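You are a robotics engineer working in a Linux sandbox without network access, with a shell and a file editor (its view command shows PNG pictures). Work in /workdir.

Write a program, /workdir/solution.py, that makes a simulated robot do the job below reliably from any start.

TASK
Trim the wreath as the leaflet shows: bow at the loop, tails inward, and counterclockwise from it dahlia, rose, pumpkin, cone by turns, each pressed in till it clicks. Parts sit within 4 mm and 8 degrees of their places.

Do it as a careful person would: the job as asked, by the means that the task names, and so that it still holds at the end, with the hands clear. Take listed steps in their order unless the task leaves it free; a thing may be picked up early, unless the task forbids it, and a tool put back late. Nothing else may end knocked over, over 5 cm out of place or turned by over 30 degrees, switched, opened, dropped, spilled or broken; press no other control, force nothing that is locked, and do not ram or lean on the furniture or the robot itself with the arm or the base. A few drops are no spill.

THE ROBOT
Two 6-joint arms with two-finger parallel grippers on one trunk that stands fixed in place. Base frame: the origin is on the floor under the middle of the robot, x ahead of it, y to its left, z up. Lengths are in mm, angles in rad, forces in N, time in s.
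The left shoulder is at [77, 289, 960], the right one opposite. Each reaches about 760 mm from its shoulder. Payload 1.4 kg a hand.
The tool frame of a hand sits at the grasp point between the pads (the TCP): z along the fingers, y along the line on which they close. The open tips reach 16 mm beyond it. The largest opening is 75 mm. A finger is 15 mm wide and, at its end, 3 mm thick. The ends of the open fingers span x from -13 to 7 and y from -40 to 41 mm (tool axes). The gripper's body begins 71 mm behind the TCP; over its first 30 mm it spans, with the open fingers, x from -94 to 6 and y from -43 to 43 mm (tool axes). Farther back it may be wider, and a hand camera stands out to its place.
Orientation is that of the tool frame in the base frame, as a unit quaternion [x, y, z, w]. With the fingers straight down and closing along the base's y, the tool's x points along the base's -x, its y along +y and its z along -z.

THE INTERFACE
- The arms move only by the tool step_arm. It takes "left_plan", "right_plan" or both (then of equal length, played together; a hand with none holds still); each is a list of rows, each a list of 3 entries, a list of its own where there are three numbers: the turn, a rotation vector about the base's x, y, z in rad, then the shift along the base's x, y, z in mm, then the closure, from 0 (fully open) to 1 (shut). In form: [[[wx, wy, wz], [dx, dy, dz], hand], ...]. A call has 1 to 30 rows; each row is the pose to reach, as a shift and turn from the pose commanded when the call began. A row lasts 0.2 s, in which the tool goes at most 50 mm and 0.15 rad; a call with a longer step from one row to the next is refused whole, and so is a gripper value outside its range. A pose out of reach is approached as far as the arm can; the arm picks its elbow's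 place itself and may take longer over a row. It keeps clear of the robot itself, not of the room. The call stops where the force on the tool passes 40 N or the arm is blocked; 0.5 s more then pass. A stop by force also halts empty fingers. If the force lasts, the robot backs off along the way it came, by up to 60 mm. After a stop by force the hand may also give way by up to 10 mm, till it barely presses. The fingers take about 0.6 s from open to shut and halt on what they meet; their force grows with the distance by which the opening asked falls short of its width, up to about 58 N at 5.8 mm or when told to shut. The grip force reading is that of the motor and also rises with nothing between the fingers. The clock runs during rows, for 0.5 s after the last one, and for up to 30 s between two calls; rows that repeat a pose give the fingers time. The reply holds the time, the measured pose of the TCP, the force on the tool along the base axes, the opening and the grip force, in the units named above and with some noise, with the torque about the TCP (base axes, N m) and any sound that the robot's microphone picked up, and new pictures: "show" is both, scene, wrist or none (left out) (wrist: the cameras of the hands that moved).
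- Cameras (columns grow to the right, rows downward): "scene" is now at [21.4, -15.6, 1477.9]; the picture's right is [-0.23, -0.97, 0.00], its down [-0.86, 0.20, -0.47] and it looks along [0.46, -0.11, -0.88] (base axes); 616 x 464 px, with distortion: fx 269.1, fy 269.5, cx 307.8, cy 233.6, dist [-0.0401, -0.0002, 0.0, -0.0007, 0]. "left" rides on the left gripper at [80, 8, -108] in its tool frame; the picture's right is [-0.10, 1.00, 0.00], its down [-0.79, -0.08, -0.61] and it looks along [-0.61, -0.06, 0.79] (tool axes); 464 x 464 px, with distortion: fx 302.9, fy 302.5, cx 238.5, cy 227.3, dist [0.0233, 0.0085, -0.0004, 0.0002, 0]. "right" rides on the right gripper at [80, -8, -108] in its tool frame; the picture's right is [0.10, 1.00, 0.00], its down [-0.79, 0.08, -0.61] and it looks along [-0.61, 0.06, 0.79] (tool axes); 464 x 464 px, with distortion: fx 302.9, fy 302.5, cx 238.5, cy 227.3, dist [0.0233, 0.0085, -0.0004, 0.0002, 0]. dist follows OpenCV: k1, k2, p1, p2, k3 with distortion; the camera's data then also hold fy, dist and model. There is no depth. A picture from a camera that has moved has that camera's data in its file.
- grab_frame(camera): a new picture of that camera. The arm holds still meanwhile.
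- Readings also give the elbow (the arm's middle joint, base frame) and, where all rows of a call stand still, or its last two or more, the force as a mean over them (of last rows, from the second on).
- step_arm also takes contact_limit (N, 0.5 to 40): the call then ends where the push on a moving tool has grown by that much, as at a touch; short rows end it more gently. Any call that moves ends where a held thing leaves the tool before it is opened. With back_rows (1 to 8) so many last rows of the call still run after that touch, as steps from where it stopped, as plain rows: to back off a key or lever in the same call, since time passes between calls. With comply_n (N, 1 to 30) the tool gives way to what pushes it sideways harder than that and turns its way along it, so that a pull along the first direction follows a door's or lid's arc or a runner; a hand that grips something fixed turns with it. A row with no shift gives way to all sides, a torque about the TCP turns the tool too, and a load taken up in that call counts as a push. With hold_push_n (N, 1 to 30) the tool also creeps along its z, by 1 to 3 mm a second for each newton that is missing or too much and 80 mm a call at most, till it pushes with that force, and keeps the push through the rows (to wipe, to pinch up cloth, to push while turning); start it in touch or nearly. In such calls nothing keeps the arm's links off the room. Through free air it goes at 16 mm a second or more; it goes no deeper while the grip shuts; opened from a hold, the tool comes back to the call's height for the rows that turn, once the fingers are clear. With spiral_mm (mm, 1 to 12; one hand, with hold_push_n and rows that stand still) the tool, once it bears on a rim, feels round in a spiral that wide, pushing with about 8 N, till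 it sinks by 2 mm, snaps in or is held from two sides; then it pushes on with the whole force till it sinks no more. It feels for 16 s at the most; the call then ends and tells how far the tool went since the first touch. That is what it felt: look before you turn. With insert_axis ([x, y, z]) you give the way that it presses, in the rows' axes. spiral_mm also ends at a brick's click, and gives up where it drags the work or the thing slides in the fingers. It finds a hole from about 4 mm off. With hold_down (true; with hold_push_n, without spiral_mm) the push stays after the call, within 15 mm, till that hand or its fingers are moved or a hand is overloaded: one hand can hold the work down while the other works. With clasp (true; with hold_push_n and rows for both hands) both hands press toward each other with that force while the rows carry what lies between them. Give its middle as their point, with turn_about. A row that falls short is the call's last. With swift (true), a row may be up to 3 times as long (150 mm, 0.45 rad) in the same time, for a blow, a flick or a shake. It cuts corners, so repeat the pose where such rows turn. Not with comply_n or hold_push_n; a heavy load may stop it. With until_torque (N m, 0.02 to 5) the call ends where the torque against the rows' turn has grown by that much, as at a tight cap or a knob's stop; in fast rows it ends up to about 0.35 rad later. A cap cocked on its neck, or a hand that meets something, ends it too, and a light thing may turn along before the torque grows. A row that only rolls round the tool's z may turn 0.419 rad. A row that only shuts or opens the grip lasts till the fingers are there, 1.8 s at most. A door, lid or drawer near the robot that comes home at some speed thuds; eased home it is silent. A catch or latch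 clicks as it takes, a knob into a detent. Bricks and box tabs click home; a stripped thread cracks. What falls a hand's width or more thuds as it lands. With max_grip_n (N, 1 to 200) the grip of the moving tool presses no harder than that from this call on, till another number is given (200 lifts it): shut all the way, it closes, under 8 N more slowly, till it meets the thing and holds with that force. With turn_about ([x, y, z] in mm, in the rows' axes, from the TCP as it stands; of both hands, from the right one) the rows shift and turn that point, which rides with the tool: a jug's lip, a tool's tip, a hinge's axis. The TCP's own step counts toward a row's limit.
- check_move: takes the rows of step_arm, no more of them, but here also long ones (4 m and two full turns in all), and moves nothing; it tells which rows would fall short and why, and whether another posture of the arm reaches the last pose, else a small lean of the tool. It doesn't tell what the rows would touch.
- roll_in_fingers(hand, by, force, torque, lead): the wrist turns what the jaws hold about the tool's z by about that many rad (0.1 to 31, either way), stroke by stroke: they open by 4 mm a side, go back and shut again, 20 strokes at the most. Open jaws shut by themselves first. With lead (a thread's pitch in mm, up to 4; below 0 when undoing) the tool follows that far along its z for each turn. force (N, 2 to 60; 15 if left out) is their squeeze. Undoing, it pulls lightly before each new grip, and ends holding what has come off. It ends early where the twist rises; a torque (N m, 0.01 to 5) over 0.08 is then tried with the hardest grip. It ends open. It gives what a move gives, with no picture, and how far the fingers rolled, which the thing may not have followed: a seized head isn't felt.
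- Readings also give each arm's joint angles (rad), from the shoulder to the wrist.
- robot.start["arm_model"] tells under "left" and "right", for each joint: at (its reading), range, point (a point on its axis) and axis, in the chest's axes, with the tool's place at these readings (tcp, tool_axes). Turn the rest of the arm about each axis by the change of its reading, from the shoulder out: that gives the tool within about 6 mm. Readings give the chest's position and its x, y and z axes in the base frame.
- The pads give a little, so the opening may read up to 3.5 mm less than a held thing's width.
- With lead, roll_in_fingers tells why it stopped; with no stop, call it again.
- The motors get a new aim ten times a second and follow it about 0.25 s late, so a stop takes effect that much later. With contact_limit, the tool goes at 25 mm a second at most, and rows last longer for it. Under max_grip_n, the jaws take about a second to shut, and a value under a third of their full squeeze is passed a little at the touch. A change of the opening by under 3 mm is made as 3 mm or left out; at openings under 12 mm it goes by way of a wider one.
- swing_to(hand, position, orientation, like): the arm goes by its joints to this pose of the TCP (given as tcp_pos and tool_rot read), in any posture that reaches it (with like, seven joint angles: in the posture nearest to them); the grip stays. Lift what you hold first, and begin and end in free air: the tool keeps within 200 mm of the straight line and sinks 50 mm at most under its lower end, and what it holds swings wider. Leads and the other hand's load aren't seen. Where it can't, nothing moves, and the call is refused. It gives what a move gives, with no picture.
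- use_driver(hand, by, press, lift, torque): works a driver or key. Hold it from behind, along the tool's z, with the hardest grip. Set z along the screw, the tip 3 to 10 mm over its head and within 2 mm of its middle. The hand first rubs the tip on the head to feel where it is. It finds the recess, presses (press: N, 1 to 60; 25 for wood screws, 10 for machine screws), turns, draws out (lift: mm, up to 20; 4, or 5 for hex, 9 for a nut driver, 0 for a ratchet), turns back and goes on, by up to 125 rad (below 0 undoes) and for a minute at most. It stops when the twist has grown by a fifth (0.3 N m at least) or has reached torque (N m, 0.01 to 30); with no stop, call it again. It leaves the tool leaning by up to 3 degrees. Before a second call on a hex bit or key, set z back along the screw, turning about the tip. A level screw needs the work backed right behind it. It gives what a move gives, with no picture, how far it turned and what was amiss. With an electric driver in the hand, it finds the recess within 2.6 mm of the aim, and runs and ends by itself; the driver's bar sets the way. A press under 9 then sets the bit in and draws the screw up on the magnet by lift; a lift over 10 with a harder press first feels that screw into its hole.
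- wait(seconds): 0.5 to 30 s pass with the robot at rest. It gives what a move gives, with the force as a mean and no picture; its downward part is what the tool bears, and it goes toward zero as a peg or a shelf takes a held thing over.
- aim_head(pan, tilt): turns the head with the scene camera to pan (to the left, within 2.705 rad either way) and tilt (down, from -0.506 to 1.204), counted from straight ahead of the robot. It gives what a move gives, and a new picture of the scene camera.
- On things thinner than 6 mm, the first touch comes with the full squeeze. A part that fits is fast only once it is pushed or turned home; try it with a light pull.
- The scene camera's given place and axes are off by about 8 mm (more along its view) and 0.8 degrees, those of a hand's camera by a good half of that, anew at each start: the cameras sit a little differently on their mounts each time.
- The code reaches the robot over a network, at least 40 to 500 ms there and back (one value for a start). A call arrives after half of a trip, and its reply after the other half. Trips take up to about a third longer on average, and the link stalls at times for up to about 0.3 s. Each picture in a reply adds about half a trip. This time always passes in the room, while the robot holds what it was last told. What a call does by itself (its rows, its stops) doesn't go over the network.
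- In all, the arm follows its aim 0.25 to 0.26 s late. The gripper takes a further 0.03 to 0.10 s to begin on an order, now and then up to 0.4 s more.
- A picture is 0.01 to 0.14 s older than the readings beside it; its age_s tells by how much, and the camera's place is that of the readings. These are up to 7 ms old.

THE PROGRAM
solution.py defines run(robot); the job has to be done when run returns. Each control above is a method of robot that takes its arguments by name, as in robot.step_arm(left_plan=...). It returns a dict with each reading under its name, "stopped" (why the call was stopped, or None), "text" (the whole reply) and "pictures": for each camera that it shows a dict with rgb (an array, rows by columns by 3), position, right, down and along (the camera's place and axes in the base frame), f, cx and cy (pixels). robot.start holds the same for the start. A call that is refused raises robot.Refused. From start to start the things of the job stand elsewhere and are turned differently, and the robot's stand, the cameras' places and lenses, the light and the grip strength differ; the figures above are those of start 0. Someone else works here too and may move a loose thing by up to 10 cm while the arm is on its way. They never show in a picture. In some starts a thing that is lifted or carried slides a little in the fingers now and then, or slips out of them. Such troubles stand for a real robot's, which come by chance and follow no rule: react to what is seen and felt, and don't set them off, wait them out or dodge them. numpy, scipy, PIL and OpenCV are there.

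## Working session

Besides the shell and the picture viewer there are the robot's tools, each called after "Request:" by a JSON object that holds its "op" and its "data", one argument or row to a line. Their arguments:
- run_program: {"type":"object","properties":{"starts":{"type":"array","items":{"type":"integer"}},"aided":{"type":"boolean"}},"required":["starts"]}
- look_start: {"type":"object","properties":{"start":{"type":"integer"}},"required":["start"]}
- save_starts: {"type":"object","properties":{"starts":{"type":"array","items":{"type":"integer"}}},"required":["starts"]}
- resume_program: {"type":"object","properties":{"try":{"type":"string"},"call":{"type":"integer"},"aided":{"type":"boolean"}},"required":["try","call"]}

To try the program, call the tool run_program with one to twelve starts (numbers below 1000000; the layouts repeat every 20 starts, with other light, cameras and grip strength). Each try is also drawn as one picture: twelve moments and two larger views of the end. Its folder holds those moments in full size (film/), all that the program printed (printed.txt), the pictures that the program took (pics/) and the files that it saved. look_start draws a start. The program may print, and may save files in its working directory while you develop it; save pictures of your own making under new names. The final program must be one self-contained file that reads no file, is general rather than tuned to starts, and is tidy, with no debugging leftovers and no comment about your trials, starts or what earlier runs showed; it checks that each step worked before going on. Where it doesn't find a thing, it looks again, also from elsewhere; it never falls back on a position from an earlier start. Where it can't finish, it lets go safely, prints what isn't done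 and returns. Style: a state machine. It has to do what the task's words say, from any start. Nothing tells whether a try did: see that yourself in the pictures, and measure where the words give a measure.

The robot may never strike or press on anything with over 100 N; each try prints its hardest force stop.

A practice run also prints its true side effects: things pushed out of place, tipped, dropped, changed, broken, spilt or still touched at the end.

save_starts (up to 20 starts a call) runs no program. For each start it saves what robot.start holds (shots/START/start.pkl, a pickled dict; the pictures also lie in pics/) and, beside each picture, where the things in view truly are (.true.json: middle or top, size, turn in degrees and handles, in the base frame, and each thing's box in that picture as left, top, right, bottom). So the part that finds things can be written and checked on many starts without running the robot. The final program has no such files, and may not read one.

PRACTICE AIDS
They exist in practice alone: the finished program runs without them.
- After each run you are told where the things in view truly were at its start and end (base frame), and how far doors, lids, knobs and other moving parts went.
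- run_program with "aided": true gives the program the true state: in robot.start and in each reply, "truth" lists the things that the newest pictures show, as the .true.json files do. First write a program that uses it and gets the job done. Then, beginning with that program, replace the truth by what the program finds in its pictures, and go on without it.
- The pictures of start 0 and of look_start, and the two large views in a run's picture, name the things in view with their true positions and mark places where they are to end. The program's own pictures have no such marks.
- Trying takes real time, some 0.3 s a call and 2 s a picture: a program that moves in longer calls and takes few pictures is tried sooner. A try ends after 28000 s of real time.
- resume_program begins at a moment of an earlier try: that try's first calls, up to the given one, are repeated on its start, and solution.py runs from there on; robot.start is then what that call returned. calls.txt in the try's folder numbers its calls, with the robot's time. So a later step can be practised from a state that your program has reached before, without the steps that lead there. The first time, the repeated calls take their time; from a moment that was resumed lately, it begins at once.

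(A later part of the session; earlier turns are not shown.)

View /workdir/tmp/m.png

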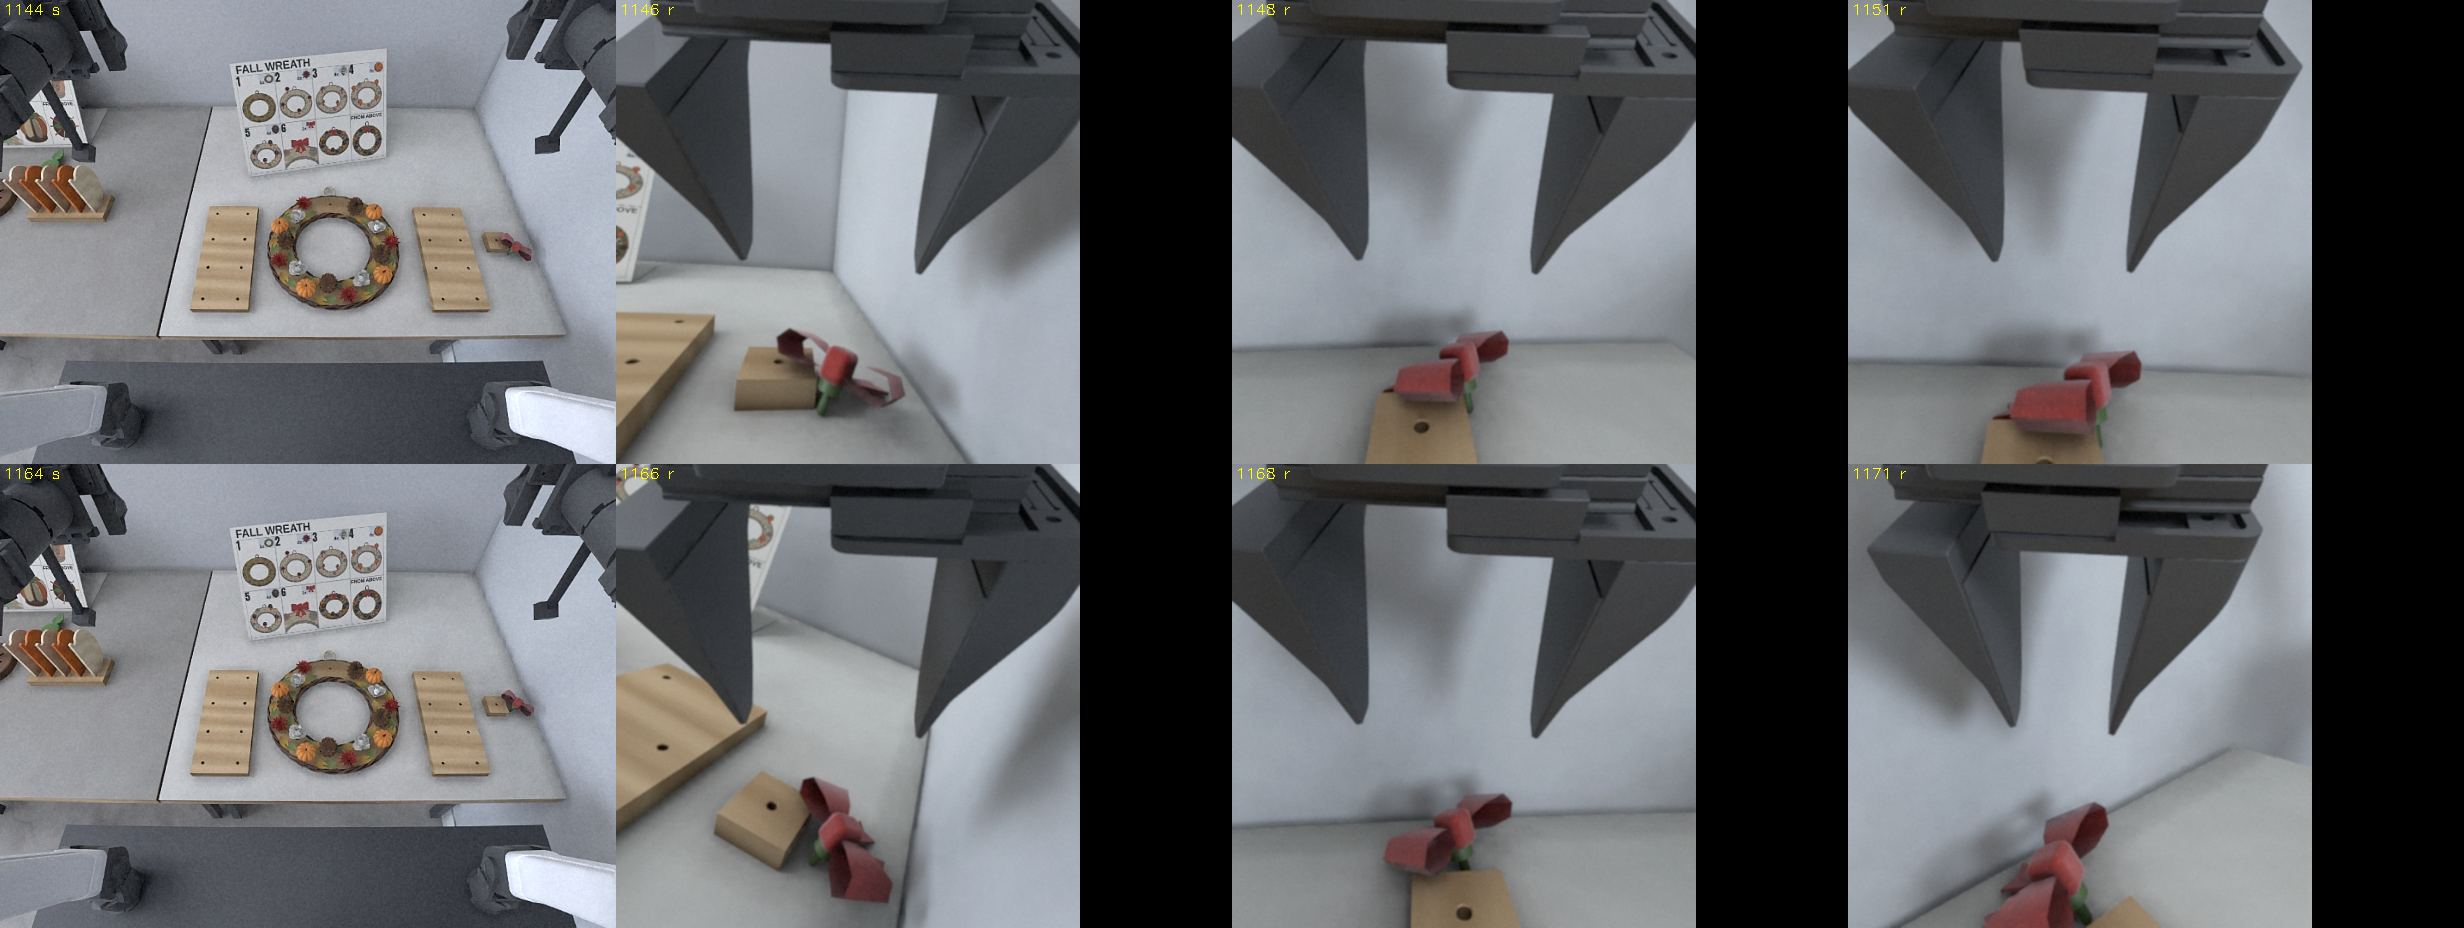

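```bash
cd /workdir && wc -l src/* && ls
```

```text
   111 src/a_head.py
   130 src/b_kin.py
    63 src/c_cam.py
   110 src/d_body.py
   222 src/e_boards.py
   149 src/f_room.py
   117 src/g_parts.py
    91 src/h_space.py
   104 src/i_pilot.py
   261 src/j_sight.py
   120 src/k_eyes.py
    71 src/k_spot.py
   256 src/l_plans.py
   107 src/m_insert.py
   384 src/z_job.py
  2296 total
dev
pics
runs
shots
solution.py
src
start0
tmp
```

```bash
cd /workdir && cat src/a_head.py src/b_kin.py src/c_cam.py src/d_body.py
```

```text
"""Trims the fall wreath: dahlias, roses, pumpkins, cones and last the bow.

Lengths are in mm and angles in rad unless a name or a call of rad() says otherwise.
"""
import functools
import itertools
import re
from dataclasses import dataclass

import cv2
import numpy as np
from scipy import ndimage
from scipy.spatial import ConvexHull
from scipy.spatial.transform import Rotation

rad = np.radians
UP = np.array([0.0, 0.0, 1.0])
TABLE_Z = 740.0
BOARD_Z = 758.0
HANDS = {"left": 1, "right": -1}
OTHER = {"left": "right", "right": "left"}


# ---------------------------------------------------------------- geometry

def norm(v):
    return np.linalg.norm(v, axis=-1)


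def unit(v):
    v = np.asarray(v, float)
    return v / np.maximum(norm(v), 1e-9)[..., None]


def angle_between(a, b):
    return np.arccos(np.clip((unit(a) * unit(b)).sum(-1), -1, 1))


def turn(vector):
    return Rotation.from_rotvec(vector).as_matrix()


def turn_vector(matrix):
    return Rotation.from_matrix(matrix).as_rotvec()


def axis_turn(axis, angle):
    """Rotation matrices about the x (0), y (1) or z (2) axis, one for each angle."""
    angle = np.asarray(angle, float)
    i, j = (axis + 1) % 3, (axis + 2) % 3
    out = np.zeros(angle.shape + (3, 3))
    out[..., axis, axis] = 1
    out[..., i, i] = out[..., j, j] = np.cos(angle)
    out[..., j, i] = np.sin(angle)
    out[..., i, j] = -out[..., j, i]
    return out


def apply(rot, v):
    return (rot @ np.asarray(v, float)[..., None])[..., 0]


def frame(z, y):
    """The axes with this z and a y as near to the given one as can be."""
    z = unit(z)
    x = unit(np.cross(y, z))
    return np.stack([x, np.cross(z, x), np.broadcast_to(z, x.shape)], -1)


@dataclass
class Pose:
    """A place and its axes; both may carry leading dimensions for many poses at once."""
    pos: np.ndarray
    rot: np.ndarray

    def __matmul__(self, other):
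        return Pose(self.pos + apply(self.rot, other.pos), self.rot @ other.rot)

    def __getitem__(self, index):
        return Pose(self.pos[index], self.rot[index])

    def inverse(self):
        back = np.swapaxes(self.rot, -1, -2)
        return Pose(-apply(back, self.pos), back)

    def place(self, points):
        """Points of this frame, in the frame around it."""
        points = np.asarray(points, float)
        if points.ndim == 1:
            return self.pos + self.rot @ points
        return points @ np.swapaxes(self.rot, -1, -2) + self.pos[..., None, :]

    def local(self, points):
        return self.inverse().place(points)

    def shifted(self, shift):
        pos = self.pos + shift
        return Pose(pos, np.broadcast_to(self.rot, pos.shape[:-1] + (3, 3)))

    def nudged(self, step):
        """Turned about its own origin by step[:3] and shifted by step[3:]."""
        return Pose(self.pos + step[3:], turn(step[:3]) @ self.rot)

    def towards(self, other, shares):
        shares = np.asarray(shares, float)[:, None]
        swing = turn_vector(other.rot @ self.rot.T)
        return Pose(self.pos + shares * (other.pos - self.pos), turn(shares * swing) @ self.rot)

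    def gap(self, other):
        """Distance and angle to another pose."""
        return norm(other.pos - self.pos), norm(turn_vector(other.rot @ np.swapaxes(self.rot, -1, -2)))
# ---------------------------------------------------------------- arm kinematics

UPPER_ARM = 264.0
FOREARM = np.array([245.0, 0.0, 60.0])
WRIST_LINK = 74.0
FLANGE_TO_TOOL = Pose(np.array([166.3, 0.0, -44.0]), np.array([[0.0, 0, 1], [0, 1, 0], [-1, 0, 0]]))
ELBOW_STRAIGHT = np.arctan2(FOREARM[2], FOREARM[0])
JOINT_LOW = np.array([-1.9, -1.45, ELBOW_STRAIGHT + 0.12, -1.5, 0.1, -2.02])
JOINT_HIGH = np.array([1.9, 2.0, 2.95, 1.5, 3.04, 2.02])
JOINT_STIFFNESS = 1000 * np.array([80.0, 80.0, 80.0, 10.0, 10.0, 10.0])
FINGERS_DOWN = np.diag([-1.0, 1.0, -1.0])
FULL_OPENING = 75.0


def arm_base(hand):
    return np.array([60.0, 300.0 * HANDS[hand], 960.0])


def forward(hand, q):
    """The tool's pose and the places of shoulder, elbow, wrist and flange for joint angles q."""
    side = HANDS[hand]
    rot = axis_turn(2, -side * q[..., 0])
    shoulder = arm_base(hand) + 20.0 * rot[..., 0]
    rot = rot @ axis_turn(1, q[..., 1])
    elbow = shoulder + UPPER_ARM * rot[..., 2]
    rot = rot @ axis_turn(1, q[..., 2] - np.pi / 2)
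    wrist = elbow + rot @ FOREARM
    rot = rot @ axis_turn(1, q[..., 3])
    flange = wrist + WRIST_LINK * rot[..., 0]
    rot = rot @ axis_turn(2, side * (q[..., 4] - np.pi / 2)) @ axis_turn(0, -side * q[..., 5])
    return Pose(flange, rot) @ FLANGE_TO_TOOL, np.stack([shoulder, elbow, wrist, flange], -2)


def inverse(hand, tool):
    """Joint angles for a tool pose, elbow up; a pose beyond reach gets an overstretched elbow."""
    side = HANDS[hand]
    flange = tool @ FLANGE_TO_TOOL.inverse()
    offset = flange.pos - arm_base(hand)
    yaw = np.arctan2(offset[..., 1], offset[..., 0])
    m = axis_turn(2, -yaw) @ flange.rot
    pitch = (np.arctan2(-m[..., 2, 0], m[..., 0, 0]) + np.pi / 2) % (2 * np.pi) - np.pi / 2
    sway = np.arcsin(np.clip(m[..., 1, 0], -1, 1))
    roll = np.arctan2(-m[..., 1, 2], m[..., 1, 1])
    out = norm(offset[..., :2]) - 20.0 - WRIST_LINK * np.cos(pitch)
    high = offset[..., 2] + WRIST_LINK * np.sin(pitch)
    length = norm(FOREARM)
    cosine = (out ** 2 + high ** 2 - UPPER_ARM ** 2 - length ** 2) / (2 * UPPER_ARM * length)
    bend = np.arccos(np.clip(cosine, -1, 1)) - np.maximum(cosine - 1, 0)
    shoulder = np.arctan2(out, high) - np.arctan2(length * np.sin(bend), UPPER_ARM + length * np.cos(bend))
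    elbow = bend + ELBOW_STRAIGHT
    return np.stack([-side * yaw, shoulder, elbow, pitch - shoulder - elbow + np.pi / 2,
                     side * sway + np.pi / 2, -side * roll], -1)


def joint_strain(hand, q, point, slant):
    """How far beyond q the soft joints have to be aimed for a point of the tool to push down with one newton.

    The push may lean, by up to a slope, towards the line in which the arm is stiffest.
    """
    places = forward(hand, q + np.vstack([np.zeros(6), 1e-4 * np.eye(6)]))[0].place(point)
    levers = (places[1:] - places[0]) / 1e-4
    bends = levers / JOINT_STIFFNESS[:, None]
    give = levers.T @ bends
    sideways = np.linalg.solve(give[:2, :2], give[:2, 2])
    return bends @ np.r_[unit(sideways) * min(norm(sideways), slant), -1.0]


def joint_room(q):
    """How far the tightest joint is from its limit."""
    return np.minimum(q - JOINT_LOW, JOINT_HIGH - q).min(-1)


def leaning(azimuth, lean, roll=0.0):
    """Tool axes with the fingers leaning from straight down towards an azimuth, the camera under them."""
    return axis_turn(2, azimuth) @ axis_turn(1, -np.asarray(lean)) @ FINGERS_DOWN @ axis_turn(2, roll)


def outward(hand, point):
    offset = np.asarray(point)[..., :2] - arm_base(hand)[:2]
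    return np.arctan2(offset[..., 1], offset[..., 0])


class ArmModel:
    """How an arm and its camera truly stand for the joint angles that the motors read.

    The errors are: six joint offsets, the base's shift and tilt, the sag of four joints,
    the play of two wrist joints, and the turn and shift of the camera on its mount.
    """
    PRIOR = np.r_[0.0, rad(0.55), np.zeros(7), rad([0.0, -1.05, 0.03, 0.0, 0.3, 0.48, 0.13, 0.14]), np.zeros(6)]
    SPREAD = np.r_[rad([0.5, 0.5, 0.5, 2.7, 2.7, 2.7]), 12.0, 12.0, 5.0,
                   rad([0.4, 0.4, 0.02, 0.03, 0.1, 0.2, 0.04, 0.05]), rad([0.35] * 3), [5.0] * 3]
    BASE_PLAY = rad(0.1)

    def __init__(self, hand, mount):
        self.hand = hand
        self.given_mount = mount
        self.errors = self.PRIOR.copy()

    def _bend(self, q, errors):
        tool, joints = forward(self.hand, q)
        weight = tool.place([-36.0, 0.0, -96.0])
        radial = unit(joints[..., 0, :] - arm_base(self.hand))
        shoulder, elbow, wrist, flange = np.moveaxis((joints * radial[..., None, :]).sum(-1), -1, 0)
        at_wrist = (weight * radial).sum(-1) - wrist + 0.25 * (flange - wrist)
        at_elbow = at_wrist + 2.0 * (wrist - elbow)
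        at_shoulder = at_elbow + 3.25 * (elbow - shoulder)
        sway_axis = HANDS[self.hand] * np.cross(unit(joints[..., 3, :] - joints[..., 2, :]), np.cross(UP, radial))
        at_flange = (np.cross(UP, weight - joints[..., 3, :]) * sway_axis).sum(-1)
        torques = np.stack([at_shoulder, at_elbow, at_wrist, at_flange], -1) * 0.00981
        bend = np.zeros(np.broadcast_shapes(q.shape, errors[..., :6].shape)) + errors[..., :6]
        bend[..., 1:5] += errors[..., 11:15] * torques
        bend[..., 3:5] += errors[..., 15:17] * np.tanh(torques[..., 2:] / 0.1)
        return bend

    def _base(self, errors):
        tilt = axis_turn(0, errors[..., 9]) @ axis_turn(1, errors[..., 10])
        return Pose(arm_base(self.hand) + errors[..., 6:9] - tilt @ arm_base(self.hand), tilt)

    def tool(self, q, errors=None):
        errors = self.errors if errors is None else errors
        return self._base(errors) @ forward(self.hand, q + self._bend(q, errors))[0]

    def mount(self, errors=None):
        errors = self.errors if errors is None else errors
        return Pose(self.given_mount.pos + errors[..., 20:], turn(errors[..., 17:20]) @ self.given_mount.rot)

    def joints(self, tool):
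        """The motor angles that bring the tool truly to this pose."""
        q = inverse(self.hand, self._base(self.errors).inverse() @ tool)
        return q - self._bend(q - self._bend(q, self.errors), self.errors)
# ---------------------------------------------------------------- cameras

def given_pose(picture):
    u, _, v = np.linalg.svd(np.array([picture["right"], picture["down"], picture["along"]], float).T)
    return Pose(np.array(picture["position"], float), u @ v)


class View:
    """A picture with its lens and the camera's pose as far as it is known."""

    def __init__(self, camera, picture):
        self.camera = camera
        self.rgb = np.ascontiguousarray(picture["rgb"])
        self.focal = np.array([picture["f"], picture.get("fy", picture["f"])], float)
        self.centre = np.array([picture["cx"], picture["cy"]], float)
        self.dist = np.array(picture.get("dist", np.zeros(5)), float)
        self.pose = given_pose(picture)
        self.q = self.tool = self.opening = None

    def pixels(self, local):
        """Pixels of points given in the camera's axes; points behind it fall far outside."""
        xy = local[..., :2] / np.maximum(local[..., 2:], 1e-3)
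        xy = xy / np.maximum(norm(xy) / 2.0, 1.0)[..., None]
        x, y = xy[..., 0], xy[..., 1]
        k1, k2, p1, p2, k3 = self.dist
        r = x * x + y * y
        gain = 1 + r * (k1 + r * (k2 + r * k3))
        bent = np.stack([x * gain + 2 * p1 * x * y + p2 * (r + 2 * x * x),
                         y * gain + p1 * (r + 2 * y * y) + 2 * p2 * x * y], -1)
        return bent * self.focal + self.centre

    def project(self, points):
        return self.pixels((np.asarray(points, float) - self.pose.pos) @ self.pose.rot)

    def rays(self, pixels):
        matrix = np.array([[self.focal[0], 0, self.centre[0]], [0, self.focal[1], self.centre[1]], [0, 0, 1]])
        flat = cv2.undistortPoints(np.asarray(pixels, float).reshape(-1, 1, 2), matrix, self.dist)[:, 0]
        return unit(np.c_[flat, np.ones(len(flat))] @ self.pose.rot.T)

    def at_height(self, pixels, z):
        rays = self.rays(pixels)
        return self.pose.pos + rays * ((z - self.pose.pos[2]) / np.minimum(rays[:, 2], -1e-3))[:, None]

    def inside(self, pixels, border=0):
        return ((pixels >= border) & (pixels <= np.array(self.rgb.shape[1::-1]) - 1 - border)).all(-1)


def sample(image, pixels, outside=0.0):
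    """An image's values at pixels of any shape, interpolated."""
    flat = np.asarray(pixels, np.float32).reshape(-1, 2)
    padded = np.zeros((-(-len(flat) // 512) * 512, 2), np.float32)
    padded[:len(flat)] = flat
    values = cv2.remap(image, padded.reshape(-1, 512, 2), None, cv2.INTER_LINEAR,
                       borderMode=cv2.BORDER_CONSTANT, borderValue=(outside,) * 4)
    return values.reshape((-1,) + image.shape[2:])[:len(flat)].reshape(np.shape(pixels)[:-1] + image.shape[2:])


def blur(image, sigma):
    return cv2.GaussianBlur(image, (0, 0), sigma)


def disc(radius):
    return cv2.getStructuringElement(cv2.MORPH_ELLIPSE, (2 * radius + 1, 2 * radius + 1))
# ---------------------------------------------------------------- moving the arms

MOST_ROWS = 30


class Setback(Exception):
    """A step hasn't worked."""


class Body:
    """Both arms, moved by their true poses as far as the calibration knows them."""

    def __init__(self, robot):
        self.robot = robot
        self.reading = dict(robot.start)
        self.clicks = 0
        self.play = dict.fromkeys(HANDS, 0.0)
        self.closure = {hand: float(np.clip(1 - self.width(hand) / FULL_OPENING, 0, 1)) for hand in HANDS}
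        self.models = {hand: ArmModel(hand, self.read(hand).inverse() @ given_pose(robot.start["pictures"][hand]))
                       for hand in HANDS}

    def read(self, hand):
        return Pose(np.array(self.reading[hand + "_tcp_pos"], float),
                    Rotation.from_quat(self.reading[hand + "_tool_rot"]).as_matrix())

    def width(self, hand):
        return float(self.reading[hand + "_width"])

    def force(self, hand):
        return np.array(self.reading[hand + "_wrist_force"], float)

    def q(self, hand, read=None):
        """The joint angles, with the play of the first joint taken out."""
        return inverse(hand, self.read(hand) if read is None else read) - np.eye(6)[0] * self.play[hand]

    def tool(self, hand):
        return self.models[hand].tool(self.q(hand))

    def call(self, control, **arguments):
        before = {hand: self.q(hand)[0] for hand in HANDS}
        try:
            reply = getattr(self.robot, control)(**arguments)
        except self.robot.Refused as refusal:
            raise Setback(f"the robot refused {control} ({refusal})") from refusal
        self.reading.update(reply)
        self.clicks += bool(re.search(r"heard:.*(snap|click)", reply["text"]))
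        for hand in HANDS:
            slack = self.play[hand] + self.q(hand)[0] - before[hand]
            self.play[hand] = np.clip(slack, -ArmModel.BASE_PLAY, ArmModel.BASE_PLAY)
        return reply

    def look(self, hand):
        view = View(hand, self.call("grab_frame", camera=hand)["pictures"][hand])
        view.q = self.q(hand, view.pose @ self.models[hand].given_mount.inverse())
        view.opening = self.width(hand)
        return self.repose(view)

    def repose(self, view):
        """Gives a hand's picture the camera pose of the present calibration."""
        model = self.models[view.camera]
        view.tool = model.tool(view.q)
        view.pose = view.tool @ model.mount()
        return view

    def follow(self, hand, path, pace=1.0, rest=0, start=None, **options):
        """Moves through a list of joint angles; tells why it was stopped, or None.

        The path counts from where the arm is, or, while it pushes, from the start it was aimed at.
        """
        path = np.vstack([self.q(hand) if start is None else start, path])
        fine = np.concatenate([np.linspace(a, b, 40, endpoint=False) for a, b in zip(path, path[1:])] + [path[-1:]])
        poses = forward(hand, fine)[0]
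        shift = norm(np.diff(poses.pos, axis=0)) / 44.0
        swing = norm(turn_vector(poses.rot[1:] @ np.swapaxes(poses.rot[:-1], 1, 2))) / 0.135
        rows = np.r_[0, np.cumsum(np.maximum(shift, swing) / pace + 1e-9)]
        marks = np.linspace(0, rows[-1], int(np.ceil(rows[-1])) + 1)[1:]
        stations = np.stack([np.interp(marks, rows, joint) for joint in fine.T], 1)
        stations = np.vstack([stations] + [stations[-1]] * rest)
        origin = poses[0]
        for chunk in np.array_split(stations, -(-len(stations) // MOST_ROWS)):
            aims = forward(hand, chunk)[0]
            stopped = self.step(hand, aims.pos - origin.pos, turn_vector(aims.rot @ origin.rot.T), **options)["stopped"]
            if stopped:
                return stopped
            origin = aims[-1]
        return None

    def step(self, hand, shifts, turns=None, **options):
        turns = np.zeros((len(shifts), 3)) if turns is None else turns
        plan = [[list(map(float, a)), list(map(float, b)), self.closure[hand]] for a, b in zip(turns, shifts)]
        return self.call("step_arm", **{hand + "_plan": plan}, **options)

    def straight(self, hand, goal, **options):
        here = self.tool(hand)
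        count = 1 + int(here.gap(goal)[0] / 25 + here.gap(goal)[1] / 0.15)
        return self.follow(hand, self.models[hand].joints(here.towards(goal, np.arange(1, count + 1) / count)), **options)

    def settle(self, hand, goal, within=1.0, tries=4):
        """Corrects what the soft joints leave of a move; tells how far off the tool still is."""
        for attempt in range(tries):
            if self.tool(hand).gap(goal)[0] < within or self.straight(hand, goal, pace=0.3):
                break
        return self.tool(hand).gap(goal)[0]

    def grip(self, hand, opening, **options):
        closure = float(np.clip(1 - opening / FULL_OPENING, 0, 1))
        if closure != self.closure[hand]:
            self.closure[hand] = closure
            self.step(hand, np.zeros((2, 3)), **options)
        return self.width(hand)
```

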